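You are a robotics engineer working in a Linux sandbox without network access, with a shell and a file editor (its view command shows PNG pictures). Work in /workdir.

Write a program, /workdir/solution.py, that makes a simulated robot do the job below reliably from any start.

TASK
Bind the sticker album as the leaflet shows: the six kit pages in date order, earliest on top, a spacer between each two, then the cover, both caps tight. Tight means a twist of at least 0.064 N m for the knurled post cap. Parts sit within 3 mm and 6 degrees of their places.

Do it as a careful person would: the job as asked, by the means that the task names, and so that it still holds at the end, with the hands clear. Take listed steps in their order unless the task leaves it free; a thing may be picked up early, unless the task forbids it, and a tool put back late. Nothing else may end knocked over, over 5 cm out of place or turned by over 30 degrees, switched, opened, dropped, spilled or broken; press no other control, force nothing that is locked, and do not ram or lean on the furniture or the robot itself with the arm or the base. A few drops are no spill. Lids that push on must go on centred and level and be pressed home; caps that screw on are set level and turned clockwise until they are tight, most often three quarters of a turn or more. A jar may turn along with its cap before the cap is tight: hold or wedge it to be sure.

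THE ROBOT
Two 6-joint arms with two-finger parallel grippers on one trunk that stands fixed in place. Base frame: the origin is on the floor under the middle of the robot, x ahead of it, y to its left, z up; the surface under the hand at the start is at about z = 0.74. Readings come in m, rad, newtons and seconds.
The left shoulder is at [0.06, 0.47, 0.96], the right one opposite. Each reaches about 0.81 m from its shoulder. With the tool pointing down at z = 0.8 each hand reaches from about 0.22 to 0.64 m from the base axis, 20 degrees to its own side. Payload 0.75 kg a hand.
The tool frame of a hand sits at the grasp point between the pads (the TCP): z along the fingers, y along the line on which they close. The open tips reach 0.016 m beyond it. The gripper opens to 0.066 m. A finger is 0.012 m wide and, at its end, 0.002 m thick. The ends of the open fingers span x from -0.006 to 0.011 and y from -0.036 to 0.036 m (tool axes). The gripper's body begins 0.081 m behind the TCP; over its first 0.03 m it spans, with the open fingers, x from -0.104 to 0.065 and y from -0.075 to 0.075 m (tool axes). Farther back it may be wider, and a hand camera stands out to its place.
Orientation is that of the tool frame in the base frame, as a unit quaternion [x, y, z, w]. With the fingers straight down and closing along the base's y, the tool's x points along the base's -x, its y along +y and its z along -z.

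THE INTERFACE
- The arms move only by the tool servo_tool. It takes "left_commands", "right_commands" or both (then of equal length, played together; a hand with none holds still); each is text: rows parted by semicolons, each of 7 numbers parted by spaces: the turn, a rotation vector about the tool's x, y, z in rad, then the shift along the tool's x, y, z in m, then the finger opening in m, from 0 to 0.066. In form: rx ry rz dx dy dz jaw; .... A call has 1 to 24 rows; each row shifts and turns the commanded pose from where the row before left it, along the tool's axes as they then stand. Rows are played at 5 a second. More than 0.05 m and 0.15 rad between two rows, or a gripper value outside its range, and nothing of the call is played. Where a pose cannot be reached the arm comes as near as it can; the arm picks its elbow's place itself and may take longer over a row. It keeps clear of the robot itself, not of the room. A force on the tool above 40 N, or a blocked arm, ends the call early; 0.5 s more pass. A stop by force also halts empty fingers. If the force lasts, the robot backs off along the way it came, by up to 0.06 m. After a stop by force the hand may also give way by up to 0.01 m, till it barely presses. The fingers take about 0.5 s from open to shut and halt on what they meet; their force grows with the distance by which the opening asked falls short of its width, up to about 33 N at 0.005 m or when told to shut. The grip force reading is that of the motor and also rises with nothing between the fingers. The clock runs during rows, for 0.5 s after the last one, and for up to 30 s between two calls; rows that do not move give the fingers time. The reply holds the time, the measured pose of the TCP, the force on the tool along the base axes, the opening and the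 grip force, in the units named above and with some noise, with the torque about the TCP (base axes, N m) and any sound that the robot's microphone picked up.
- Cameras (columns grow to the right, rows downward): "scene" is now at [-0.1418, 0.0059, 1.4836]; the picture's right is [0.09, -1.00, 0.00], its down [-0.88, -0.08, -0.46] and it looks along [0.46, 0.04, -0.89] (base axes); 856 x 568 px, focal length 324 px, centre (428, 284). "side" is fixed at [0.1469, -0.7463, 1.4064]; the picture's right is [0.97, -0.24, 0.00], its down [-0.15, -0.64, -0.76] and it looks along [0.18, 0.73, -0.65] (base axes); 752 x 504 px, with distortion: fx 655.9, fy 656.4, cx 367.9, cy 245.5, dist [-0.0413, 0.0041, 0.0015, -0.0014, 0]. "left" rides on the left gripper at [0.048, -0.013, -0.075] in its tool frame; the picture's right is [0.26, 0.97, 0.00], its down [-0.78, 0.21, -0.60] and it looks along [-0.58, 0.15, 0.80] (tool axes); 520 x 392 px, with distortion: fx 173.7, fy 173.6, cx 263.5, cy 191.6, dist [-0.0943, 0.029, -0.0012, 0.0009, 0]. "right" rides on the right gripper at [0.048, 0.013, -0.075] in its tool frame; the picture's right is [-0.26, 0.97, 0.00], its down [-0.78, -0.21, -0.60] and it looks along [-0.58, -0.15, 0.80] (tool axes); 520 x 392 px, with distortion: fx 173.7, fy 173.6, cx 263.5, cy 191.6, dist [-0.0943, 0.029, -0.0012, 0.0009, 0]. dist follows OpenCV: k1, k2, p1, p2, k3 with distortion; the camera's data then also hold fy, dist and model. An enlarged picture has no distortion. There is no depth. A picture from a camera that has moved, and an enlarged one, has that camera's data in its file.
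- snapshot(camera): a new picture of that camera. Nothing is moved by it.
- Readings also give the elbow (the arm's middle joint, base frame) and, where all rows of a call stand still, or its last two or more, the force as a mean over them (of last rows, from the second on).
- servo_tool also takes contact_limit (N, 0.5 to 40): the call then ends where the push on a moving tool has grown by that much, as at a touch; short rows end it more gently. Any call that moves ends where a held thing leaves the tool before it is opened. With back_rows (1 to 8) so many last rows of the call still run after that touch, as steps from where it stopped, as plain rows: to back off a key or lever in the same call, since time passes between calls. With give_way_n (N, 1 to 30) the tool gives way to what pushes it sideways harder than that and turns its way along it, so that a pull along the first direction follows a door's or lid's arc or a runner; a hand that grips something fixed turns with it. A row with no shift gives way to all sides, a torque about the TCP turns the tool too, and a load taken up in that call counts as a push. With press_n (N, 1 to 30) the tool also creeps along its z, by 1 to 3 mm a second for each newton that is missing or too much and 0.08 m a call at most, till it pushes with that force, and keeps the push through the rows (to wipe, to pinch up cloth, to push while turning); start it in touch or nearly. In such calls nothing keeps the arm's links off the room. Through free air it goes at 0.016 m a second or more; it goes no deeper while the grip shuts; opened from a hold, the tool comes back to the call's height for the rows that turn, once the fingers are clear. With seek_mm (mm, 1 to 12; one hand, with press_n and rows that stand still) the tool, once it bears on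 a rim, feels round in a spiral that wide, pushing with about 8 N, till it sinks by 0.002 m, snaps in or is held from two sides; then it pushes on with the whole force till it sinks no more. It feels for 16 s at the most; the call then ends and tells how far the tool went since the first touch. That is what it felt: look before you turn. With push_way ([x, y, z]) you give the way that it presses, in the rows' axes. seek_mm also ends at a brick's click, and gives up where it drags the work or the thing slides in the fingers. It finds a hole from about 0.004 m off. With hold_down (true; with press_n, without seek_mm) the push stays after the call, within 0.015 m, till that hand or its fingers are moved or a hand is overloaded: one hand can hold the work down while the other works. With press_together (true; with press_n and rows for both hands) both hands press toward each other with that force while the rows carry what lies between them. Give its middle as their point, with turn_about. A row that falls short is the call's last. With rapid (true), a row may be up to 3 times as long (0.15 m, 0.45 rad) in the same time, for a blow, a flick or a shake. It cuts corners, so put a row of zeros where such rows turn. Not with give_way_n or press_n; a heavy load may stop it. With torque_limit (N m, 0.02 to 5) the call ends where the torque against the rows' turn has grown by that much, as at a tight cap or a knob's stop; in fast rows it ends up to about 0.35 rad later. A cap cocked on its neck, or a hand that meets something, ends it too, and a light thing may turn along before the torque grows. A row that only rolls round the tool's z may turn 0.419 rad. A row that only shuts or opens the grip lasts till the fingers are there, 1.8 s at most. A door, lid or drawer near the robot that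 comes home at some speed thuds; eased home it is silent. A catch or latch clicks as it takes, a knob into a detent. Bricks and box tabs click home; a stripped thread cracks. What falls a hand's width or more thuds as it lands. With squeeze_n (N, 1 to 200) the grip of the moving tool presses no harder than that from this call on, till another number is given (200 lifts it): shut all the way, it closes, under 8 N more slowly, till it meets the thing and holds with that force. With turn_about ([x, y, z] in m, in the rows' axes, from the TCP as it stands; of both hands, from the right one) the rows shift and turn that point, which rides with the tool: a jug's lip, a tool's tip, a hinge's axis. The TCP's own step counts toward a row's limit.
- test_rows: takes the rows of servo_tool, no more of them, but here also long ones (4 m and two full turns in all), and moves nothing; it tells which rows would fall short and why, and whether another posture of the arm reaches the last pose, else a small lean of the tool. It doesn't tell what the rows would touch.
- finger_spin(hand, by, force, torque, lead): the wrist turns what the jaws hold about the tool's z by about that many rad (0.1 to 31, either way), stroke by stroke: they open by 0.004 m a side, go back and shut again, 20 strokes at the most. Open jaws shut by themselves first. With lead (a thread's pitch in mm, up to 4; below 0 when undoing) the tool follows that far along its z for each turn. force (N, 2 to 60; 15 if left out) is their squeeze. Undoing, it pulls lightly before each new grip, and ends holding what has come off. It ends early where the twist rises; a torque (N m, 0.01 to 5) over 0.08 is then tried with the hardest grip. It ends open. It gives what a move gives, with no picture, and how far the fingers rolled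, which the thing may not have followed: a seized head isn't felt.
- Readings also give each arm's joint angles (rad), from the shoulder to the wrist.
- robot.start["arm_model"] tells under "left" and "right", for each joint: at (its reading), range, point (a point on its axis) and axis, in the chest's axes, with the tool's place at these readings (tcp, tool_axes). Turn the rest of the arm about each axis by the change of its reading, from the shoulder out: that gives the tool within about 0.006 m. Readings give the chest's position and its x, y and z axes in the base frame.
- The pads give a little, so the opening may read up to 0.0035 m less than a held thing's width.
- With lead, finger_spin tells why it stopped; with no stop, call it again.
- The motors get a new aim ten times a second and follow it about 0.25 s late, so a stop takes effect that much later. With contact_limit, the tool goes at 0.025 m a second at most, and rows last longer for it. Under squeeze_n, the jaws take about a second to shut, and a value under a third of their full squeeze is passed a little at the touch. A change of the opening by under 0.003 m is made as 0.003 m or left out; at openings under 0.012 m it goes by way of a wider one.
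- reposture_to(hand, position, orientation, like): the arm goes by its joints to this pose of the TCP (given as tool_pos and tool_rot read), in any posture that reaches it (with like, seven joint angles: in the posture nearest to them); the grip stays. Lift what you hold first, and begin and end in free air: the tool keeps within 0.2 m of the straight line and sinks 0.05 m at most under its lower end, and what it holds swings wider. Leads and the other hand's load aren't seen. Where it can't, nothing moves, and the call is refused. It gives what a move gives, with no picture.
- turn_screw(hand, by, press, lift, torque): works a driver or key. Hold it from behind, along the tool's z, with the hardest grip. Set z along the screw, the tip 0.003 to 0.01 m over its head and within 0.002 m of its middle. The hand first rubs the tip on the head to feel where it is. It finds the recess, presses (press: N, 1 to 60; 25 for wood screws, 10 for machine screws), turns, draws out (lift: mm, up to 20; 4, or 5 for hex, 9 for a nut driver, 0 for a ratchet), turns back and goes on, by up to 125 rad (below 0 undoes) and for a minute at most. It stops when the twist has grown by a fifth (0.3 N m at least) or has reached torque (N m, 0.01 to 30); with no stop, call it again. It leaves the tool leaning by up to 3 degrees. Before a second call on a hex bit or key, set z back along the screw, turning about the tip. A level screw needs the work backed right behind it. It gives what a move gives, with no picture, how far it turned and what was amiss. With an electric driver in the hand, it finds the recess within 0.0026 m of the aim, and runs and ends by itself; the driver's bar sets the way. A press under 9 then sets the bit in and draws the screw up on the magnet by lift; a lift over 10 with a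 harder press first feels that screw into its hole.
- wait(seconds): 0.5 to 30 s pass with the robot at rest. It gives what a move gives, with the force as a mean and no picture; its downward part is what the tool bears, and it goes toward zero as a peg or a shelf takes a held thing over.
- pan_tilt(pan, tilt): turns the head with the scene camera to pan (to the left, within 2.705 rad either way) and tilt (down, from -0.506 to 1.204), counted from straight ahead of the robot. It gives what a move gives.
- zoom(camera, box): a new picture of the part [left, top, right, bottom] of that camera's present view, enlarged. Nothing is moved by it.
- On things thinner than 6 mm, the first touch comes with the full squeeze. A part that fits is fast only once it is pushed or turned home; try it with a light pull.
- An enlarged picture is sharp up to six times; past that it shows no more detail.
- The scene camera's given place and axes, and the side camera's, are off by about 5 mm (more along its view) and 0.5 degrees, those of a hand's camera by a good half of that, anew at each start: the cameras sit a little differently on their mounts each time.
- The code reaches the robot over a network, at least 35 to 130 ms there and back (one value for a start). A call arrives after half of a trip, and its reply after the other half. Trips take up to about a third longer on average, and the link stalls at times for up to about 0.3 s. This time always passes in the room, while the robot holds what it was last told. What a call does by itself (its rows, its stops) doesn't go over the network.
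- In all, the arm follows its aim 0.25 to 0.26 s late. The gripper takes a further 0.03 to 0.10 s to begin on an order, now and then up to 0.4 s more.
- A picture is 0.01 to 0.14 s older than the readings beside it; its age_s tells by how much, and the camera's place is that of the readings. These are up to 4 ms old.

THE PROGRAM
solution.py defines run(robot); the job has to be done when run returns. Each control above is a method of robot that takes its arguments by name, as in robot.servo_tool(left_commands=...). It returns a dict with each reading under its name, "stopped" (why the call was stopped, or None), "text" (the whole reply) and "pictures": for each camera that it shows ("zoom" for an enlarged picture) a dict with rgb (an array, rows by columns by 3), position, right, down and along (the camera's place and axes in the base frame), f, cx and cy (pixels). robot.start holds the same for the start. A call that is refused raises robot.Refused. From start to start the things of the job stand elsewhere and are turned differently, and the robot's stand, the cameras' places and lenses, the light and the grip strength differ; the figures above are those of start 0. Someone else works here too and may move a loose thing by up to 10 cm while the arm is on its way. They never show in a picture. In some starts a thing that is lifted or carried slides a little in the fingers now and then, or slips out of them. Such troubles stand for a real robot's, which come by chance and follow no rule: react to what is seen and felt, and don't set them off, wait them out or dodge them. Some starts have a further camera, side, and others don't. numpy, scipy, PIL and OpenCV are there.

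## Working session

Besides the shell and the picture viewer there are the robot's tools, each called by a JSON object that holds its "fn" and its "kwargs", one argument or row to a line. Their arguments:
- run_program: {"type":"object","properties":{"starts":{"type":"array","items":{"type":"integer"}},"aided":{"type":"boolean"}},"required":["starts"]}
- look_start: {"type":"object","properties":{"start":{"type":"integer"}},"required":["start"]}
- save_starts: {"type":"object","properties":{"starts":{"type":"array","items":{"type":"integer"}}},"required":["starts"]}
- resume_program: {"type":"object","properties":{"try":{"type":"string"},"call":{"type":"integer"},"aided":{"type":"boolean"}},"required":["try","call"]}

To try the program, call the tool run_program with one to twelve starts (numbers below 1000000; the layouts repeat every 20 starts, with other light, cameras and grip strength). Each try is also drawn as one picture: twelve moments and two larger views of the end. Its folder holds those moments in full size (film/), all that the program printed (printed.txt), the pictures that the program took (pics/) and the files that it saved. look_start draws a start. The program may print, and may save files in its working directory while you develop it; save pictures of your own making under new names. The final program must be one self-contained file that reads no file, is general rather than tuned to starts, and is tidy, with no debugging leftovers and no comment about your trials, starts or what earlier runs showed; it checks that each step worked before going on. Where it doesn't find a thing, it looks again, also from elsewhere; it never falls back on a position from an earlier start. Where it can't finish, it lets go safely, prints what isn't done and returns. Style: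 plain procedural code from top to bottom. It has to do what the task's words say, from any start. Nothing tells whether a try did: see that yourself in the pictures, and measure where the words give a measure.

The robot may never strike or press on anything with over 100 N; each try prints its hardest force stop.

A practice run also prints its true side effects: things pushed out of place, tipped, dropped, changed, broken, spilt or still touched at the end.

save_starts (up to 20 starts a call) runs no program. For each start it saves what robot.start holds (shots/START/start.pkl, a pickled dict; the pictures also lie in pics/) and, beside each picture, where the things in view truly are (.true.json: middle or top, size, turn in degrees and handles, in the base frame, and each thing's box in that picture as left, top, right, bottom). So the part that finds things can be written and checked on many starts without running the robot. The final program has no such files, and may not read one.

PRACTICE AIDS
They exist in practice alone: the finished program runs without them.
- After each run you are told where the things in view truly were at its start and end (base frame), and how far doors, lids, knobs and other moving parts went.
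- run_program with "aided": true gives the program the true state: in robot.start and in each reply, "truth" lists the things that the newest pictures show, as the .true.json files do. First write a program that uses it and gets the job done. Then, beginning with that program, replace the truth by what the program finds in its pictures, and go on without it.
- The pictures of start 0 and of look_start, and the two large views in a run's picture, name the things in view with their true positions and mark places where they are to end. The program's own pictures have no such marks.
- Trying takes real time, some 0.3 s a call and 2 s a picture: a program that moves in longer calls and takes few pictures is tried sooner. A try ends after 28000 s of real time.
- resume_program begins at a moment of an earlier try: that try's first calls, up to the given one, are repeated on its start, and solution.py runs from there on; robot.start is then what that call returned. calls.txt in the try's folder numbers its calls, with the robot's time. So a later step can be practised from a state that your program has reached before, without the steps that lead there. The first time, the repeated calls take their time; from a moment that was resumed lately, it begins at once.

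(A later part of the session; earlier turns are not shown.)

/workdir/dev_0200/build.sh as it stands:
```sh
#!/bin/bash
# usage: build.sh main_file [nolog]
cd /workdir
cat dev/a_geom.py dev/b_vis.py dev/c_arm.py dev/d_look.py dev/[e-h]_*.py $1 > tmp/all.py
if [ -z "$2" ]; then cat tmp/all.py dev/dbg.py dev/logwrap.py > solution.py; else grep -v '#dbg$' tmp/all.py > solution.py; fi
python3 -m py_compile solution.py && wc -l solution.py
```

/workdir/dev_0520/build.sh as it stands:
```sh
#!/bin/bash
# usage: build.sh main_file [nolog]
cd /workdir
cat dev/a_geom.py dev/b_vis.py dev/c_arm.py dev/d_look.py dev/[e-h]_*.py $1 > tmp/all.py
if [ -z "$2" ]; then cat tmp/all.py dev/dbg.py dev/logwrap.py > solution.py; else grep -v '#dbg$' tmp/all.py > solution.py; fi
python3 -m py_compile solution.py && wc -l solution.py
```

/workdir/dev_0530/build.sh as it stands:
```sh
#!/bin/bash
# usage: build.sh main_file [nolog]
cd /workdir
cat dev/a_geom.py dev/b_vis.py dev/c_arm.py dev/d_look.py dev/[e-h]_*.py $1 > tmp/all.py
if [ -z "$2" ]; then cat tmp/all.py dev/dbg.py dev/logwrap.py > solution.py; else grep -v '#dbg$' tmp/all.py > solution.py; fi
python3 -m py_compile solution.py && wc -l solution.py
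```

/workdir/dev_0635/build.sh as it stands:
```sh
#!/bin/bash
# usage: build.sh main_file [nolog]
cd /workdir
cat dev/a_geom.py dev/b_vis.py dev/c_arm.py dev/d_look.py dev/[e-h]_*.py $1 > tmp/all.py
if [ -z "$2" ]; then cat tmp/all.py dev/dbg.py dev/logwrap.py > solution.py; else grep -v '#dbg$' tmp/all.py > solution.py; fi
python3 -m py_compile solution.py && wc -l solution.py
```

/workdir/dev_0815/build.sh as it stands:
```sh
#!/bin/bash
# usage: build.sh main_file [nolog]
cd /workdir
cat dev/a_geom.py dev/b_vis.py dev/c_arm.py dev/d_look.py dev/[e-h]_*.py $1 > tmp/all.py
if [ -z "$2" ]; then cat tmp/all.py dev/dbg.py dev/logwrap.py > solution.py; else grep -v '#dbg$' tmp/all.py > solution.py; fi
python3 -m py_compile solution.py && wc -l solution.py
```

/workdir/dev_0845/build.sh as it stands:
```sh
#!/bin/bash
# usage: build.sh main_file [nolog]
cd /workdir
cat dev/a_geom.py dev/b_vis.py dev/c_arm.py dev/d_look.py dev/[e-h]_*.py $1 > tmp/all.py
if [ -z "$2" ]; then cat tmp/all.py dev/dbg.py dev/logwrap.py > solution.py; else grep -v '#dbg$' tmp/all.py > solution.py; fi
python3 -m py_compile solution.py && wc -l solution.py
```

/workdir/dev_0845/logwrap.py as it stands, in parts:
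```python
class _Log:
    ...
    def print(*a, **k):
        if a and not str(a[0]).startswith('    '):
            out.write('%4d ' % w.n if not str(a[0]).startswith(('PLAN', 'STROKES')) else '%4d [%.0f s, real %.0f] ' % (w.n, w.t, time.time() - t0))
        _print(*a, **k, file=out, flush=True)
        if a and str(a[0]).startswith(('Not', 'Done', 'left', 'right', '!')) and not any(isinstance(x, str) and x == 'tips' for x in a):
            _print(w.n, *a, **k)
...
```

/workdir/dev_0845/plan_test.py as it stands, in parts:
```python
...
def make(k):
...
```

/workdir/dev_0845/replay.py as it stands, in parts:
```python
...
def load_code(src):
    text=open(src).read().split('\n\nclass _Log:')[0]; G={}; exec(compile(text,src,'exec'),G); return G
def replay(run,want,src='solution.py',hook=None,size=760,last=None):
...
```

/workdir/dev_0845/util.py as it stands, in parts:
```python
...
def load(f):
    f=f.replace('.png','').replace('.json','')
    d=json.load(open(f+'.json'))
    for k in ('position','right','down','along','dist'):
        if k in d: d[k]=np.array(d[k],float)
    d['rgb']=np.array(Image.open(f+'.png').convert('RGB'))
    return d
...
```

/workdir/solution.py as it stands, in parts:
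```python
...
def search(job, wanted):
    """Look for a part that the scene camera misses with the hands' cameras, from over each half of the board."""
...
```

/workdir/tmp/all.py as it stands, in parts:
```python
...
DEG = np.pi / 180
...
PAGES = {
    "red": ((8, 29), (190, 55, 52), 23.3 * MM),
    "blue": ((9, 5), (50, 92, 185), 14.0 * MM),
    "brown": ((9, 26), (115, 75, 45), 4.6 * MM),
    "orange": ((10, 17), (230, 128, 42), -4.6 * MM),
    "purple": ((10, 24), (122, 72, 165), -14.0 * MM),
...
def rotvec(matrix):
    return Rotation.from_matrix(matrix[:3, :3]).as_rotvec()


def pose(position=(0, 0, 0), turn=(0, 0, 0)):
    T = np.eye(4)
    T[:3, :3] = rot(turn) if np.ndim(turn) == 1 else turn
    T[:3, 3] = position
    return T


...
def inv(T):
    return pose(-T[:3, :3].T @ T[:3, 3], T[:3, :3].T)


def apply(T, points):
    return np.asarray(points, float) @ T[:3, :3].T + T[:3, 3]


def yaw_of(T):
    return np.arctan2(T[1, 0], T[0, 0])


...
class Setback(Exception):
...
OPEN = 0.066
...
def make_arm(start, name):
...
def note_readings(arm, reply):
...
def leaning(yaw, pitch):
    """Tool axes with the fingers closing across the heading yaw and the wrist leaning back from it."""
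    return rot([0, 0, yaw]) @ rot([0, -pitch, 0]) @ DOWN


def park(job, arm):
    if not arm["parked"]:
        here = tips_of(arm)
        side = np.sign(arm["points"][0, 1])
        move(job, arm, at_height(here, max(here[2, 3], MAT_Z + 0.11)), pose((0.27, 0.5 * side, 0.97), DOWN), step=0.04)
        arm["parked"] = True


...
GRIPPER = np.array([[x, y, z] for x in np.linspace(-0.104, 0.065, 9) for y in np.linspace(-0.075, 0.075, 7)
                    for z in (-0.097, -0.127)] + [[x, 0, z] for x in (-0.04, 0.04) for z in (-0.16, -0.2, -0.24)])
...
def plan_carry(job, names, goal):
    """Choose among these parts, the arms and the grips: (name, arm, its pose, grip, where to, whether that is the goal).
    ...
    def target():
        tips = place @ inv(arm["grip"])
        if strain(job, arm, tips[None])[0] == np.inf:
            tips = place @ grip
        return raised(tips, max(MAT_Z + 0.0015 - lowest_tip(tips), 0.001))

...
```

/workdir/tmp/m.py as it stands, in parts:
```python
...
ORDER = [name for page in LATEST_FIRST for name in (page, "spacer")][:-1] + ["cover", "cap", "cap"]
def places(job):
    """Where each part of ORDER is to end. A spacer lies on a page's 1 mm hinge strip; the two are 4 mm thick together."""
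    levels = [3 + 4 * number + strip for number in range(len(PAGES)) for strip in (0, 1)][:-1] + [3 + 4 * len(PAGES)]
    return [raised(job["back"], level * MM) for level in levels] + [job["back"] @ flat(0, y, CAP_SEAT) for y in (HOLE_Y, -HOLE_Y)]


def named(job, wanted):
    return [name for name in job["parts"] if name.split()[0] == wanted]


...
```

```bash
cd /workdir; grep -c "refused" runs/04[2347]_*/debug.txt | grep -v ":0"; grep -l test_rows dev/*.py; cat > tmp/pt.py <<'E'
import sys; sys.path.insert(0,'dev'); args=sys.argv[1:]; sys.argv=['x']
from plan_test import *
def proom(tips):
    p=apply(tips,GRIPPER); return np.maximum(p[:,0]-.18,p[:,2]-.835).min()*1000
def one(k):
    job=make(k); out=[]; G['print']=lambda *a:0
    for wanted,goal in zip(ORDER,places(job)):
        for _ in range(3):
            names=named(job,wanted)
            try: name,arm,T,grip,target,direct=plan_carry(job,names,goal)
            except Exception as e: out.append('!!!'+str(e)); break
            r=min(proom(T@grip),proom(target@grip))
            loc=inv(job['board'])@target
            if r<30 or (not direct and wanted!='spacer'): out.append('%s%s %s r%d p%d'%(name[:3],arm['name'][0].upper(),'' if direct else '~(%d,%d,%d)'%(*loc[:2,3]*1000,yaw_of(loc)/DEG),r,np.arccos(-grip[2,2])/DEG+.5))
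            if direct: del job['parts'][name]; job['bound'][name if name in (*PAGES,'cover') else '%s bound %d'%(wanted,len(job['bound']))]=goal; break
            job['parts'][name]=target
    return '%d %s '%(k,job['board'][:2,3].round(2))+' | '.join(out)
if __name__=='__main__':
    from multiprocessing import Pool
    for r in Pool(2).imap(one,[int(a) for a in args] or range(20)): print(r,flush=True)
E
export OMP_NUM_THREADS=1 OPENBLAS_NUM_THREADS=1; time python3 tmp/pt.py
```

```text
runs/047_start3213/debug.txt:22
0 [ 0.39 -0.02] spaR  r22 p15 | spaR  r22 p15 | spaR  r11 p24 | broL ~(129,44,0) r179 p12 | capR  r29 p18 | capR  r29 p12
1 [ 0.39 -0.07] greL ~(-146,-57,-89) r11 p0 | greR  r11 p0 | broL ~(129,44,0) r137 p18 | capR  r29 p9 | capR  r29 p6
2 [0.44 0.08] spaL  r29 p39 | spaL  r29 p39 | spaL  r29 p39 | spaL  r11 p39 | bluR ~(-44,-119,0) r60 p9 | bluL  r28 p18 | spaL  r11 p39
3 [0.39 0.08] spaL  r11 p24 | spaL  r11 p21 | spaL  r11 p24 | capL  r29 p18 | capR  r29 p30
4 [ 0.39 -0.02] spaR  r22 p15 | spaR  r22 p15 | spaR  r11 p24 | broL ~(129,44,0) r179 p12 | capR  r29 p18 | capR  r29 p12
5 [ 0.39 -0.02] spaR  r22 p15 | spaR  r22 p15 | spaR  r11 p24 | broL ~(129,44,0) r179 p12 | capR  r29 p18 | capR  r28 p12
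6 [ 0.39 -0.07] greL ~(-146,-57,-89) r11 p0 | greR  r11 p0 | broL ~(129,44,0) r137 p18 | capR  r29 p9 | capR  r29 p6
7 [ 0.39 -0.02] spaR  r22 p15 | spaR  r22 p15 | spaR  r11 p24 | broL ~(129,44,0) r179 p12 | capR  r29 p18 | capR  r28 p12
8 [ 0.44 -0.02] greL ~(-56,50,0) r48 p9 | spaR  r23 p42 | spaR  r21 p30 | broL ~(-56,50,0) r48 p9 | spaR  r21 p30 | spaR  r21 p30 | redL ~(-56,50,0) r48 p9 | capR  r26 p27
9 [ 0.39 -0.07] greL ~(-146,-37,-89) r11 p0 | greR  r11 p0 | broL ~(129,44,0) r137 p18 | capR  r29 p9 | capR  r25 p3
10 [ 0.44 -0.07] greL ~(-56,30,0) r48 p9 | broL ~(-56,30,0) r48 p9 | redL ~(-56,30,0) r37 p15
11 [ 0.44 -0.07] greL ~(-56,50,0) r48 p9 | broL ~(-56,50,0) r48 p9 | redL ~(-56,50,0) r37 p15
12 [ 0.39 -0.02] spaR  r22 p15 | spaR  r22 p15 | spaR  r11 p24 | broL ~(129,44,0) r179 p12 | spaR  r26 p18 | spaR  r26 p18 | capR  r29 p18 | capR  r29 p12
13 [ 0.39 -0.02] spaR  r22 p15 | spaR  r22 p15 | spaR  r11 p24 | broL ~(129,44,0) r179 p12 | capR  r26 p18 | capR  r29 p12
14 [0.44 0.03] spaR  r25 p45 | spaR  r25 p45 | spaR  r14 p42 | spaR  r14 p42 | spaR  r14 p42 | capL  r29 p36
15 [ 0.49 -0.07] greL ~(-73,50,0) r82 p9 | broL ~(-73,50,0) r82 p9 | redL ~(-56,40,0) r61 p21
16 [ 0.39 -0.07] greL ~(-146,-57,-89) r11 p0 | greR  r11 p0 | broL ~(129,44,0) r137 p18 | capR  r29 p9 | capR  r29 p6
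17 [0.44 0.03] spaR  r25 p45 | spaR  r25 p45 | spaR  r14 p42 | spaR  r14 p42 | spaR  r14 p42
18 [0.49 0.08] purR ~(-53,-156,-19) r80 p12 | bluR ~(-53,-156,-19) r85 p9 | covR ~(-46,-129,0) r71 p24
19 [ 0.39 -0.07] greL ~(-146,-57,-89) r11 p0 | greR  r11 p0 | broL ~(129,44,0) r137 p18 | capR  r29 p9 | capR  r29 p6
real	1m40.559s
user	3m11.974s
sys	0m2.899s
```

```bash
cd /workdir; cat > dev/exp23.py <<'E'


def run(robot):
    import pickle
    out = []
    for name, side in (("left", 1), ("right", -1)):
        arm = make_arm(robot.start, name)
        job = {"robot": robot, "arms": [arm]}
        park(job, arm)
    for name, side in (("right", -1), ("left", 1)):
        arm = make_arm(robot.start, name)
        note_readings(arm, robot.wait(seconds=0.5))
        for y in ((-0.055, 0.1, 0.3) if name == "right" else (0.1,)):
            for yaw, pitch in ((0, 0), (0, 12), (0, 24), (0, 36), (0, 48), (-30, 10), (30, 10), (-60, 0), (60, 0), (-90, 0), (90, 0), (-90, 15), (90, 15)):
                for z in (0.745, 0.76):
                    R = leaning(yaw * DEG, pitch * DEG)
                    x0 = 0.29 + 0.0025 * pitch * (abs(yaw) < 50)
                    aims = [pose((x0, y * side, 0.9), R) @ pose((0, 0, -0.016))] + [pose((x0 - 0.005 * k, y * side, z), R) @ pose((0, 0, -0.016)) for k in range(23)]
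                    batch = [arm["read"], *aims]
                    steps = [inv(a) @ b for a, b in zip(batch, batch[1:])]
                    rows = "; ".join(" ".join("%.7f" % v for v in [*rotvec(step), *step[:3, 3], OPEN]) for step in steps)
                    try:
                        text = robot.test_rows(**{name + "_commands": rows})["text"]
                    except robot.Refused as e:
                        text = "REFUSED " + str(e)
                    out.append((name, y * side, yaw, pitch, z, x0, text))
    pickle.dump(out, open("probe.pkl", "wb"))
    print("!", out[0][-1][:600])
E
dev/build.sh dev/exp23.py
```

```text
1759 solution.py
```

{"fn": "run_program", "kwargs": {
  "starts": [3213],
  "aided": true
}}

```text
start 3213: the program ran to its end; ended at 14 s after 108 calls; force stops 0; side effects: none; picture: runs/048_start3213/film.png
truly, at the start (base frame, m): green winter kit page middle [0.441, 0.2, 0.759], turned -90.0 degrees; spacer strip middle [0.29, 0.28, 0.758], turned -90.0 degrees; purple moon kit page middle [0.441, -0.24, 0.759], turned -90.0 degrees; spacer strip middle [0.29, 0.19, 0.758], turned -90.0 degrees; orange pumpkin kit page middle [0.441, 0.024, 0.759], turned -90.0 degrees; spacer strip middle [0.29, 0.1, 0.758], turned -90.0 degrees; brown acorn kit page middle [0.441, 0.288, 0.759], turned -90.0 degrees; spacer strip middle [0.29, -0.23, 0.758], turned -90.0 degrees; blue school kit page middle [0.441, -0.328, 0.759], turned -90.0 degrees; spacer strip middle [0.29, -0.32, 0.758], turned -90.0 degrees; red apple kit page middle [0.441, 0.112, 0.759], turned -90.0 degrees; album front cover middle [0.447, -0.152, 0.757], turned -90.0 degrees; knurled post cap middle [0.282, -0.012, 0.756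], turned 10.0 degrees; knurled post cap middle [0.285, -0.099, 0.756], turned 90.0 degrees; album back cover middle [0.44, -0.064, 0.769], turned -90.0 degrees; album board middle [0.39, -0.02, 0.748], turned -90.0 degrees
truly, at the end (base frame, m): green winter kit page middle [0.441, 0.2, 0.759], turned -90.0 degrees; spacer strip middle [0.29, 0.28, 0.758], turned -90.0 degrees; purple moon kit page middle [0.441, -0.24, 0.759], turned -90.0 degrees; spacer strip middle [0.29, 0.19, 0.758], turned -90.0 degrees; orange pumpkin kit page middle [0.441, 0.024, 0.759], turned -90.0 degrees; spacer strip middle [0.29, 0.1, 0.758], turned -90.0 degrees; brown acorn kit page middle [0.441, 0.288, 0.759], turned -90.0 degrees; spacer strip middle [0.29, -0.23, 0.758], turned -90.0 degrees; blue school kit page middle [0.441, -0.328, 0.759], turned -90.0 degrees; spacer strip middle [0.29, -0.32, 0.758], turned -90.0 degrees; red apple kit page middle [0.441, 0.112, 0.759], turned -90.0 degrees; album front cover middle [0.447, -0.152, 0.757], turned -90.0 degrees; knurled post cap middle [0.282, -0.012, 0.756], turned 10.0 degrees; knurled post cap middle [0.285, -0.099, 0.756], turned 90.0 degrees
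108 ! right hand would fall short: row 15, 16, 17, 18, 19, 20, 21, 22, 23, 24 (row 15: the arm would meet the robot's body; short by 0.008 m and 0.0 rad; no clear posture reaches the last pose from here)
```

```bash
cd /workdir; cat > tmp/pr.py <<'E'
import sys,pickle,re; sys.path.insert(0,'dev'); import replay,numpy as np
G=replay.load_code('solution.py'); globals().update({k:v for k,v in G.items() if k not in('print','__name__')})
def proom(tips):
    p=apply(tips,GRIPPER); return np.maximum(p[:,0]-.18,p[:,2]-.835).min()*1000
for name,y,yaw,pitch,z,x0,text in pickle.load(open('runs/048_start3213/probe.pkl','rb')):
    m=re.search(r'fall short: row ([\d, ]+) \(row (\d+): ([^;]*)',text)
    if not m: print(name,y,yaw,pitch,z,'free to %.3f'%(x0-.11),text[:60]); continue
    r=int(m[2]); x=x0-.005*(r-2)
    print(name,y,'yaw',yaw,'pitch',pitch,z,'first short x %.3f'%x,'model room %.0f'%proom(pose((x,y,z),leaning(yaw*DEG,pitch*DEG))),m[3][-16:],'n',len(m[1].split(',')),'row',r)
E
python3 tmp/pr.py
```

```text
right 0.055 yaw 0 pitch 0 0.745 first short x 0.225 model room 7 the robot's body n 10 row 15
right 0.055 yaw 0 pitch 0 0.76 first short x 0.200 model room 22 the robot's body n 5 row 20
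right 0.055 yaw 0 pitch 12 0.745 first short x 0.255 model room -9 the robot's body n 10 row 15
right 0.055 yaw 0 pitch 12 0.76 first short x 0.245 model room 6 the robot's body n 8 row 17
right 0.055 yaw 0 pitch 24 0.745 first short x 0.270 model room -9 the robot's body n 7 row 18
right 0.055 yaw 0 pitch 24 0.76 first short x 0.270 model room -9 the robot's body n 7 row 18
right 0.055 yaw 0 pitch 36 0.745 first short x 0.280 model room -25 the robot's body n 3 row 22
right 0.055 yaw 0 pitch 36 0.76 first short x 0.280 model room -10 the robot's body n 3 row 22
right 0.055 yaw 0 pitch 48 0.745 first short x 0.320 model room -6 the robot's body n 5 row 20
right 0.055 0 48 0.76 free to 0.300 every row is in reach
right 0.055 yaw -30 pitch 10 0.745 first short x 0.235 model room -6 the robot's body n 7 row 18
right 0.055 yaw -30 pitch 10 0.76 first short x 0.235 model room 9 the robot's body n 7 row 18
right 0.055 yaw 30 pitch 10 0.745 first short x 0.250 model room -6 the robot's body n 10 row 15
right 0.055 yaw 30 pitch 10 0.76 first short x 0.235 model room 9 the robot's body n 7 row 18
right 0.055 yaw -60 pitch 0 0.745 first short x 0.235 model room 7 the robot's body n 12 row 13
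right 0.055 yaw -60 pitch 0 0.76 first short x 0.235 model room 22 the robot's body n 12 row 13
right 0.055 yaw 60 pitch 0 0.745 first short x 0.235 model room 7 the robot's body n 12 row 13
right 0.055 yaw 60 pitch 0 0.76 first short x 0.235 model room 22 the robot's body n 12 row 13
right 0.055 yaw -90 pitch 0 0.745 first short x 0.230 model room 7 the robot's body n 11 row 14
right 0.055 yaw -90 pitch 0 0.76 first short x 0.230 model room 22 the robot's body n 11 row 14
right 0.055 yaw 90 pitch 0 0.745 first short x 0.230 model room 7 the robot's body n 11 row 14
right 0.055 yaw 90 pitch 0 0.76 first short x 0.230 model room 22 the robot's body n 11 row 14
right 0.055 yaw -90 pitch 15 0.745 first short x 0.295 model room 40 arm is stretched n 24 row 1
right 0.055 yaw -90 pitch 15 0.76 first short x 0.295 model room 40 arm is stretched n 24 row 1
right 0.055 yaw 90 pitch 15 0.745 first short x 0.245 model room -10 the robot's body n 14 row 11
right 0.055 yaw 90 pitch 15 0.76 first short x 0.230 model room 2 the robot's body n 11 row 14
right -0.1 yaw 0 pitch 0 0.745 first short x 0.225 model room 7 the robot's body n 10 row 15
right -0.1 yaw 0 pitch 0 0.76 first short x 0.200 model room 22 the robot's body n 5 row 20
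right -0.1 yaw 0 pitch 12 0.745 first short x 0.255 model room -9 the robot's body n 10 row 15
right -0.1 yaw 0 pitch 12 0.76 first short x 0.245 model room 6 the robot's body n 8 row 17
right -0.1 yaw 0 pitch 24 0.745 first short x 0.270 model room -9 the robot's body n 7 row 18
right -0.1 yaw 0 pitch 24 0.76 first short x 0.270 model room -9 the robot's body n 7 row 18
right -0.1 yaw 0 pitch 36 0.745 first short x 0.280 model room -25 the robot's body n 3 row 22
right -0.1 yaw 0 pitch 36 0.76 first short x 0.280 model room -10 the robot's body n 3 row 22
right -0.1 yaw 0 pitch 48 0.745 first short x 0.325 model room -1 the robot's body n 6 row 19
right -0.1 yaw 0 pitch 48 0.76 first short x 0.300 model room -18 the robot's body n 1 row 24
right -0.1 yaw -30 pitch 10 0.745 first short x 0.235 model room -6 the robot's body n 7 row 18
right -0.1 yaw -30 pitch 10 0.76 first short x 0.235 model room 9 the robot's body n 7 row 18
right -0.1 yaw 30 pitch 10 0.745 first short x 0.245 model room -6 the robot's body n 9 row 16
right -0.1 yaw 30 pitch 10 0.76 first short x 0.235 model room 9 the robot's body n 7 row 18
right -0.1 yaw -60 pitch 0 0.745 first short x 0.235 model room 7 the robot's body n 12 row 13
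right -0.1 yaw -60 pitch 0 0.76 first short x 0.235 model room 22 the robot's body n 12 row 13
right -0.1 yaw 60 pitch 0 0.745 first short x 0.235 model room 7 the robot's body n 12 row 13
right -0.1 yaw 60 pitch 0 0.76 first short x 0.235 model room 22 the robot's body n 12 row 13
right -0.1 yaw -90 pitch 0 0.745 first short x 0.230 model room 7 the robot's body n 11 row 14
right -0.1 yaw -90 pitch 0 0.76 first short x 0.230 model room 22 the robot's body n 11 row 14
right -0.1 yaw 90 pitch 0 0.745 first short x 0.230 model room 7 the robot's body n 11 row 14
right -0.1 yaw 90 pitch 0 0.76 first short x 0.230 model room 22 the robot's body n 11 row 14
right -0.1 yaw -90 pitch 15 0.745 first short x 0.245 model room -10 the robot's body n 14 row 11
right -0.1 yaw -90 pitch 15 0.76 first short x 0.230 model room 2 the robot's body n 11 row 14
right -0.1 yaw 90 pitch 15 0.745 first short x 0.245 model room -10 the robot's body n 14 row 11
right -0.1 yaw 90 pitch 15 0.76 first short x 0.230 model room 2 the robot's body n 11 row 14
right -0.3 yaw 0 pitch 0 0.745 first short x 0.225 model room 7 the robot's body n 10 row 15
right -0.3 yaw 0 pitch 0 0.76 first short x 0.200 model room 22 the robot's body n 5 row 20
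right -0.3 yaw 0 pitch 12 0.745 first short x 0.255 model room -9 the robot's body n 10 row 15
right -0.3 yaw 0 pitch 12 0.76 first short x 0.245 model room 6 the robot's body n 8 row 17
right -0.3 yaw 0 pitch 24 0.745 first short x 0.270 model room -9 the robot's body n 7 row 18
right -0.3 yaw 0 pitch 24 0.76 first short x 0.270 model room -9 the robot's body n 7 row 18
right -0.3 yaw 0 pitch 36 0.745 first short x 0.280 model room -25 the robot's body n 3 row 22
right -0.3 yaw 0 pitch 36 0.76 first short x 0.280 model room -10 the robot's body n 3 row 22
right -0.3 yaw 0 pitch 48 0.745 first short x 0.345 model room 14 at the shoulder) n 10 row 15
right -0.3 yaw 0 pitch 48 0.76 first short x 0.305 model room -13 at the shoulder) n 2 row 23
right -0.3 yaw -30 pitch 10 0.745 first short x 0.235 model room -6 the robot's body n 7 row 18
right -0.3 yaw -30 pitch 10 0.76 first short x 0.235 model room 9 the robot's body n 7 row 18
right -0.3 yaw 30 pitch 10 0.745 first short x 0.245 model room -6 the robot's body n 9 row 16
right -0.3 yaw 30 pitch 10 0.76 first short x 0.235 model room 9 the robot's body n 7 row 18
right -0.3 yaw -60 pitch 0 0.745 first short x 0.240 model room 7 the robot's body n 13 row 12
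right -0.3 yaw -60 pitch 0 0.76 first short x 0.235 model room 22 the robot's body n 12 row 13
right -0.3 yaw 60 pitch 0 0.745 first short x 0.235 model room 7 the robot's body n 12 row 13
right -0.3 yaw 60 pitch 0 0.76 first short x 0.235 model room 22 the robot's body n 12 row 13
right -0.3 yaw -90 pitch 0 0.745 first short x 0.245 model room 7 the robot's body n 14 row 11
right -0.3 yaw -90 pitch 0 0.76 first short x 0.230 model room 22 the robot's body n 11 row 14
right -0.3 yaw 90 pitch 0 0.745 first short x 0.245 model room 7 the robot's body n 14 row 11
right -0.3 yaw 90 pitch 0 0.76 first short x 0.230 model room 22 the robot's body n 11 row 14
right -0.3 yaw -90 pitch 15 0.745 first short x 0.245 model room -10 the robot's body n 14 row 11
right -0.3 yaw -90 pitch 15 0.76 first short x 0.230 model room 2 the robot's body n 11 row 14
right -0.3 yaw 90 pitch 15 0.745 first short x 0.245 model room -10 the robot's body n 14 row 11
right -0.3 yaw 90 pitch 15 0.76 first short x 0.230 model room 2 the robot's body n 11 row 14
left 0.1 yaw 0 pitch 0 0.745 first short x 0.230 model room 7 the robot's body n 11 row 14
left 0.1 yaw 0 pitch 0 0.76 first short x 0.200 model room 22 the robot's body n 5 row 20
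left 0.1 yaw 0 pitch 12 0.745 first short x 0.255 model room -9 the robot's body n 10 row 15
left 0.1 yaw 0 pitch 12 0.76 first short x 0.245 model room 6 the robot's body n 8 row 17
left 0.1 yaw 0 pitch 24 0.745 first short x 0.270 model room -9 the robot's body n 7 row 18
left 0.1 yaw 0 pitch 24 0.76 first short x 0.270 model room -9 the robot's body n 7 row 18
left 0.1 yaw 0 pitch 36 0.745 first short x 0.280 model room -25 the robot's body n 3 row 22
left 0.1 yaw 0 pitch 36 0.76 first short x 0.280 model room -10 the robot's body n 3 row 22
left 0.1 yaw 0 pitch 48 0.745 first short x 0.330 model room 4 the robot's body n 7 row 18
left 0.1 yaw 0 pitch 48 0.76 first short x 0.310 model room -8 the robot's body n 3 row 22
left 0.1 yaw -30 pitch 10 0.745 first short x 0.245 model room -6 the robot's body n 9 row 16
left 0.1 yaw -30 pitch 10 0.76 first short x 0.235 model room 9 the robot's body n 7 row 18
left 0.1 yaw 30 pitch 10 0.745 first short x 0.235 model room -6 the robot's body n 7 row 18
left 0.1 yaw 30 pitch 10 0.76 first short x 0.235 model room 9 the robot's body n 7 row 18
left 0.1 yaw -60 pitch 0 0.745 first short x 0.240 model room 7 the robot's body n 13 row 12
left 0.1 yaw -60 pitch 0 0.76 first short x 0.235 model room 22 the robot's body n 12 row 13
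left 0.1 yaw 60 pitch 0 0.745 first short x 0.240 model room 7 the robot's body n 13 row 12
left 0.1 yaw 60 pitch 0 0.76 first short x 0.235 model room 22 the robot's body n 12 row 13
left 0.1 yaw -90 pitch 0 0.745 first short x 0.245 model room 7 the robot's body n 14 row 11
left 0.1 yaw -90 pitch 0 0.76 first short x 0.230 model room 22 the robot's body n 11 row 14
left 0.1 yaw 90 pitch 0 0.745 first short x 0.245 model room 7 the robot's body n 14 row 11
left 0.1 yaw 90 pitch 0 0.76 first short x 0.230 model room 22 the robot's body n 11 row 14
left 0.1 yaw -90 pitch 15 0.745 first short x 0.245 model room -10 the robot's body n 14 row 11
left 0.1 yaw -90 pitch 15 0.76 first short x 0.230 model room 2 the robot's body n 11 row 14
left 0.1 yaw 90 pitch 15 0.745 first short x 0.245 model room -10 the robot's body n 14 row 11
left 0.1 yaw 90 pitch 15 0.76 first short x 0.230 model room 2 the robot's body n 11 row 14
```

```bash
cd /workdir && wc -l dev/*.py && cat dev/f_plan.py
```

```text
   100 dev/a_geom.py
    16 dev/an1.py
    16 dev/an10.py
    18 dev/an11.py
     9 dev/an12.py
    20 dev/an13.py
    27 dev/an14.py
    17 dev/an15.py
    15 dev/an16.py
    15 dev/an17.py
    13 dev/an18.py
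    26 dev/an19.py
    58 dev/an2.py
    22 dev/an20.py
    27 dev/an3.py
    41 dev/an4.py
    26 dev/an5.py
    12 dev/an6.py
    22 dev/an7.py
    31 dev/an8.py
    14 dev/an9.py
   254 dev/b_vis.py
    23 dev/board_test.py
   225 dev/c_arm.py
    15 dev/cap_plan_test.py
    16 dev/capyaw.py
    17 dev/cmp_fits.py
    15 dev/collect_fits.py
   280 dev/d_look.py
    12 dev/dbg.py
   167 dev/e_hand.py
    33 dev/exp1.py
    69 dev/exp10.py
    72 dev/exp11.py
    70 dev/exp12.py
    50 dev/exp13.py
    19 dev/exp14.py
    25 dev/exp15.py
     9 dev/exp16.py
    64 dev/exp17.py
    27 dev/exp18.py
    20 dev/exp19.py
    30 dev/exp2.py
     9 dev/exp20.py
    55 dev/exp21.py
    66 dev/exp22.py
    28 dev/exp23.py
    27 dev/exp3.py
    16 dev/exp4.py
    88 dev/exp5.py
    38 dev/exp6.py
    37 dev/exp7.py
    48 dev/exp8.py
    50 dev/exp9.py
   160 dev/f_plan.py
    56 dev/fit0.py
   321 dev/g_stack.py
   168 dev/h_caps.py
    25 dev/kin.py
    25 dev/lagtrace.py
    44 dev/logwrap.py
    88 dev/main.py
    14 dev/moved.py
    15 dev/o1.py
    35 dev/o2.py
     5 dev/pic.py
    24 dev/plan_test.py
    18 dev/relook.py
    55 dev/replay.py
    18 dev/resurvey.py
    13 dev/slide.py
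    20 dev/state.py
    20 dev/sum.py
    15 dev/sum2.py
     7 dev/tr.py
    41 dev/util.py
  3706 total


# ---------------------------------------------------------------- what each arm can reach

GRIPPER = np.array([[x, y, z] for x in np.linspace(-0.104, 0.065, 9) for y in np.linspace(-0.075, 0.075, 7)
                    for z in (-0.097, -0.127)] + [[x, 0, z] for x in (-0.04, 0.04) for z in (-0.16, -0.2, -0.24)])
GRIP_PLACES = {"spacer": (0, -3), "crosswise": (0, -8, 8), "page": (-70, -85, -100, -115), "cover": (-65, -80, -95, -110)}


def strain(job, arm, tips, exact=False):
    """For each of a stack of poses: zero if easy, growing toward the limits of reach and room, infinite beyond.

    An arm that is nearly stretched moves unevenly, which counts for more where the work has to be exact.
    """
    wrist = (tips @ inv(arm["tips"]) @ (0, 0, -0.1997, 1))[:, :3] - arm["error"][12:15] - arm["points"][1]
    distance = np.linalg.norm(wrist, axis=1)
    ahead = wrist * (1, 1, 0) / np.hypot(*wrist[:, :2].T)[:, None]
    forearm_slope = np.arccos(np.minimum(distance / 0.6058, 1)) - np.arcsin(wrist[:, 2] / distance)
    wrist_bend = np.arctan2(-tips[:, 2, 2], (tips[:, :3, 2] * ahead).sum(1)) - forearm_slope
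    wrist_roll = abs(np.arctan2((tips[:, :3, 1] * ahead).sum(1), np.cross(ahead, tips[:, :3, 1])[:, 2]))
    points = GRIPPER @ np.swapaxes(tips[:, :3, :3], 1, 2) + tips[:, None, :3, 3]
    x, y, z = np.moveaxis(apply(inv(job["back"]), points), -1, 0)
    album = max([T[2, 3] - MAT_Z for T in job["bound"].values()], default=0)
    board = z - np.where(inside(OUTLINE["back"], x / MM, y / MM, 10), album, 0.006)
    platform = np.maximum(points[..., 0] - 0.18, points[..., 2] - 0.835)
    leaflet = 0.87 * (0.066 + 0.565 * z - x)
    room = np.minimum(board, np.minimum(platform, leaflet)).min(1)
    cost = (np.maximum(distance - 0.56, 0) / 0.02) ** 2 + (np.maximum(0.03 - room, 0) / 0.015) ** 2
    cost += (np.maximum(28 * DEG - wrist_bend, 0) / (8 * DEG)) ** 2 + 0.25 * wrist_roll ** 2
    cost += (np.maximum(distance - (0.572 if exact else 0.584), 0) / (0.006 if exact else 0.003)) ** 2
    turned = (tips[:, 1, 1] < -0.1) | (wrist_roll > 158 * DEG)
    return np.where((distance < WRIST_REACH) & (room > 0.008) & (wrist_bend > 8 * DEG) & ~turned, cost, np.inf)


def cap_grip(pitch):
    """The fingertips' pose on a cap: the pads' middle on its axis, the tips clear of what it stands on."""
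    return pose((0, 0, 0.0095 + 0.002 * np.sin(pitch)), leaning(0, pitch)) @ pose((0, 0, 0.0055))


def grips(name):
    """Ways to take a part: the fingertips' poses in its frame, and how awkward each is."""
    if kind_of(name) == "cap":
        pitches = np.arange(0, 49, 3)
        return np.array([cap_grip(pitch * DEG) for pitch in pitches]), (pitches / 20) ** 2
    places = GRIP_PLACES[kind_of(name)]
    choices = [(x, pitch) for x in places for pitch in range(0, 49, 3)]
    return (np.array([pose((x * MM, 0, 0), leaning(0, pitch * DEG)) for x, pitch in choices]),
            np.array([((pitch - 10) / 15) ** 2 + ((x - places[0]) / (4 if places[0] == 0 else 30)) ** 2 for x, pitch in choices]))


def grip_strain(job, arm, T, poses, exact=False):
    return np.maximum(strain(job, arm, T @ poses, exact), strain(job, arm, raised(T, 0.035) @ poses, exact))


def floor_under(job, name, T, poses, margin=2):
    """For each grip on a part at T, the height of the highest thing on which the open fingers would come down."""
    side = OUTLINE[kind_of(name)][3]
    pads = np.array([[x, way * (side + y), 0] for x in (-10, -2, 6) for y in (1, 5, 9) for way in (-1, 1)]) * MM
    points = apply(T, poses[:, None, :3, 3] * (1, 0, 0) + pads)
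    floor = np.full(len(poses), MAT_Z)
    for other, U in lying(job) + fixtures(job):
        if not name.endswith(other):
            outline, local = OUTLINE[kind_of(other)], apply(inv(U), points)
            top = apply(U, local * (1, 1, 0) + (0, 0, outline[4] * MM))[..., 2]
            floor = np.maximum(floor, (top * inside(outline, local[..., 0] / MM, local[..., 1] / MM, margin)).max(1))
    return floor


def pinches_two(job, name, T, poses):
    """For each grip: whether the part lies on another that the fingers would pass on both sides, and so might grip as well."""
    floor = floor_under(job, name, T, poses)
    lies_on_it = abs(apply(T, poses[:, :3, 3] * (1, 0, 0))[:, 2] - floor) < 0.002
    return lies_on_it & (floor_under(job, name, T, poses, -7) < floor - 0.002) & (kind_of(name) != "cap")


def cramping(job, name, T, poses, margin=2):
    """For each grip: much if something is in the fingers' way, some if they can't get below a thin part or stand at two heights."""
    room = apply(T, poses[:, :3, 3] * (1, 0, 0))[:, 2] - floor_under(job, name, T, poses, margin)
    lean = np.maximum(np.arccos(-poses[:, 2, 2]) - 30 * DEG, 0) / (3 * DEG)
    uneven = min(abs(T[2, 1]) * OUTLINE[kind_of(name)][3] / 0.7, 6)
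    return 40.0 * (room < -0.002) + (lean ** 2 * (room < 0.003) + uneven ** 2) * (kind_of(name) != "cap")


def faces(name, T):
    """The poses that stand for the same placing of a part."""
    if kind_of(name) == "cap":
        return [flat(*T[:3, 3], yaw * DEG) for yaw in sorted(range(-90, 91, 15), key=abs)]
    return sorted([T, T @ flat(0, 0, 0, np.pi)], key=lambda U: -U[0, 0]) if kind_of(name) in ("spacer", "crosswise") else [T]


def resting_places(job, names):
    """Where such a part can wait for another grip: (cost, pose, the part that lies there now), on a riser or on the mat."""
    kind = kind_of(names[0])
    x0, x1, y0, y1, _ = OUTLINE[kind]
    outline = np.array([[x, y, 0] for x in np.linspace(x0, x1, 2 + (x1 - x0) // 10) for y in np.linspace(y0, y1, 7)]) * MM
    middle = flat(-(x0 + x1) / 2 * MM, 0, 0)
    spots = np.array([job["board"] @ flat(x, y, 0, yaw * DEG) @ middle for x in np.arange(-0.151, -0.04, 0.004)
                      for y in np.arange(-0.2, 0.2, 0.01) for yaw in (0, -20, 20, -45, 45, -80, 80, -90, 90)])
    others = [thing for thing in lying(job) if [thing[0]] != names]
    points = outline @ np.swapaxes(spots[:, :3, :3], 1, 2) + spots[:, None, :3, 3]
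    spots = spots[~(covered(points, 0.005, others + job["risers"]) | (points[..., 0] < 0.195)).any(1)]
    places = [(11, T, None) for T in spots[::1 + len(spots) // 300]]
    for first, T in job["risers"]:
        if kind_of(first) == kind:
            for yaw in range(-60, 61, 10) if kind == "spacer" else (0,):
                place = faces(first, T)[0] @ flat(0, 0, 0, yaw * DEG)
                there = [thing[0] for thing in others if covered(apply(place, outline), 0.005, [thing]).any()]
                if len(there) < 2:
                    places.append((7 + abs(yaw) / 40, place, (there or [None])[0]))
    return places


def strays(job, names):
    """Those of these parts that are spacers and lie on no riser."""
    return [name for name in names if kind_of(name) == "spacer" and not on_riser(job["parts"][name])]


def ways_to_take(job, name, T):
    """(name, which arm, the part's pose, what each grip costs) for each arm and each side from which it may come."""
    poses, awkward = grips(name)
    sides = [(U, awkward + cramping(job, name, U, poses) + 25 * pinches_two(job, name, U, poses)) for U in faces(name, T)]
    return [(name, k, U, cost + grip_strain(job, arm, U, poses) + 8 * arm["misses"]["take"])
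            for U, cost in sides for k, arm in enumerate(job["arms"])]


def crosswise_moves(job, name, places):
    """Ways to take a spacer by its long edges to one of these free places, each a (cost, pose)."""
    name, quarter, T = "crosswise " + name, flat(0, 0, 0, np.pi / 2), job["parts"][name]
    starts = ways_to_take(job, name, T @ quarter)
    return [(onward + cost + there, name, k, U, target) for onward, place in sorted(places, key=lambda place: place[0])[:25]
            for _, j, target, there in ways_to_take(job, name, place @ quarter) for _, k, U, cost in starts if j == k]


def plan_carry(job, names, goal):
    """Choose among these parts, the arms and the grips: (name, arm, its pose, grip, where to, whether that is the goal).

    A part that no arm can bring straight to its goal goes first to a place from which one can.
    """
    poses, awkward = grips(names[0])
    arms = job["arms"]
    starts = [way for name in names for way in ways_to_take(job, name, job["parts"][name])]
    goals = [min(faces(names[0], goal), key=lambda U: (awkward + grip_strain(job, arm, U, poses, True)).min()) for arm in arms]
    ends = [grip_strain(job, arm, U, poses, True) + 4 * arm["misses"]["thread"] for arm, U in zip(arms, goals)]
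    options = [(cost + ends[k], name, k, T, goals[k]) for name, k, T, cost in starts]
    if min(option[0].min() for option in options) > 7 + 9 * (kind_of(names[0]) == "cap"):
        free = []
        for detour, place, owner in resting_places(job, names):
            tight = cramping(job, owner or (names[0] if len(names) == 1 else kind_of(names[0])), place, poses, 6)
            there = [grip_strain(job, arm, place, poses) + tight for arm in arms]
            onward = detour + min((awkward + a + b).min() for a, b in zip(there, ends))
            options += [(onward + cost + there[k], name, k, T, place) for name, k, T, cost in starts if owner in (None, name)]
            free += [(onward + 4, place)] * (owner is None)
        if strays(job, names):
            options += crosswise_moves(job, names[0], free)
    cost, name, k, T, target = min(options, key=lambda option: option[0].min())
    if cost.min() == np.inf:
        raise Setback("the %s lies out of reach" % names[0])
    grip = grips(name)[0][cost.argmin()]
    print("PLAN", name, arms[k]["name"], "cost %.1f" % cost.min(), "x %.0f pitch %.0f" % (grip[0, 3] / MM, np.arccos(-grip[2, 2]) / DEG), "direct yaws %.0f %.0f d %.0f" % (yaw_of(T) / DEG, yaw_of(target) / DEG, 1000 * np.linalg.norm((at_height(target, MAT_Z + 0.036) @ grip @ inv(arms[k]["tips"]) @ (0, 0, -0.1997, 1))[:3] - arms[k]["error"][12:15] - arms[k]["points"][1])) if target is goals[k] else ((inv(job["board"]) @ target)[:3, 3].round(3), round(yaw_of(target) / DEG)))  #dbg
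    return name, arms[k], T, grip, target, target is goals[k]
```

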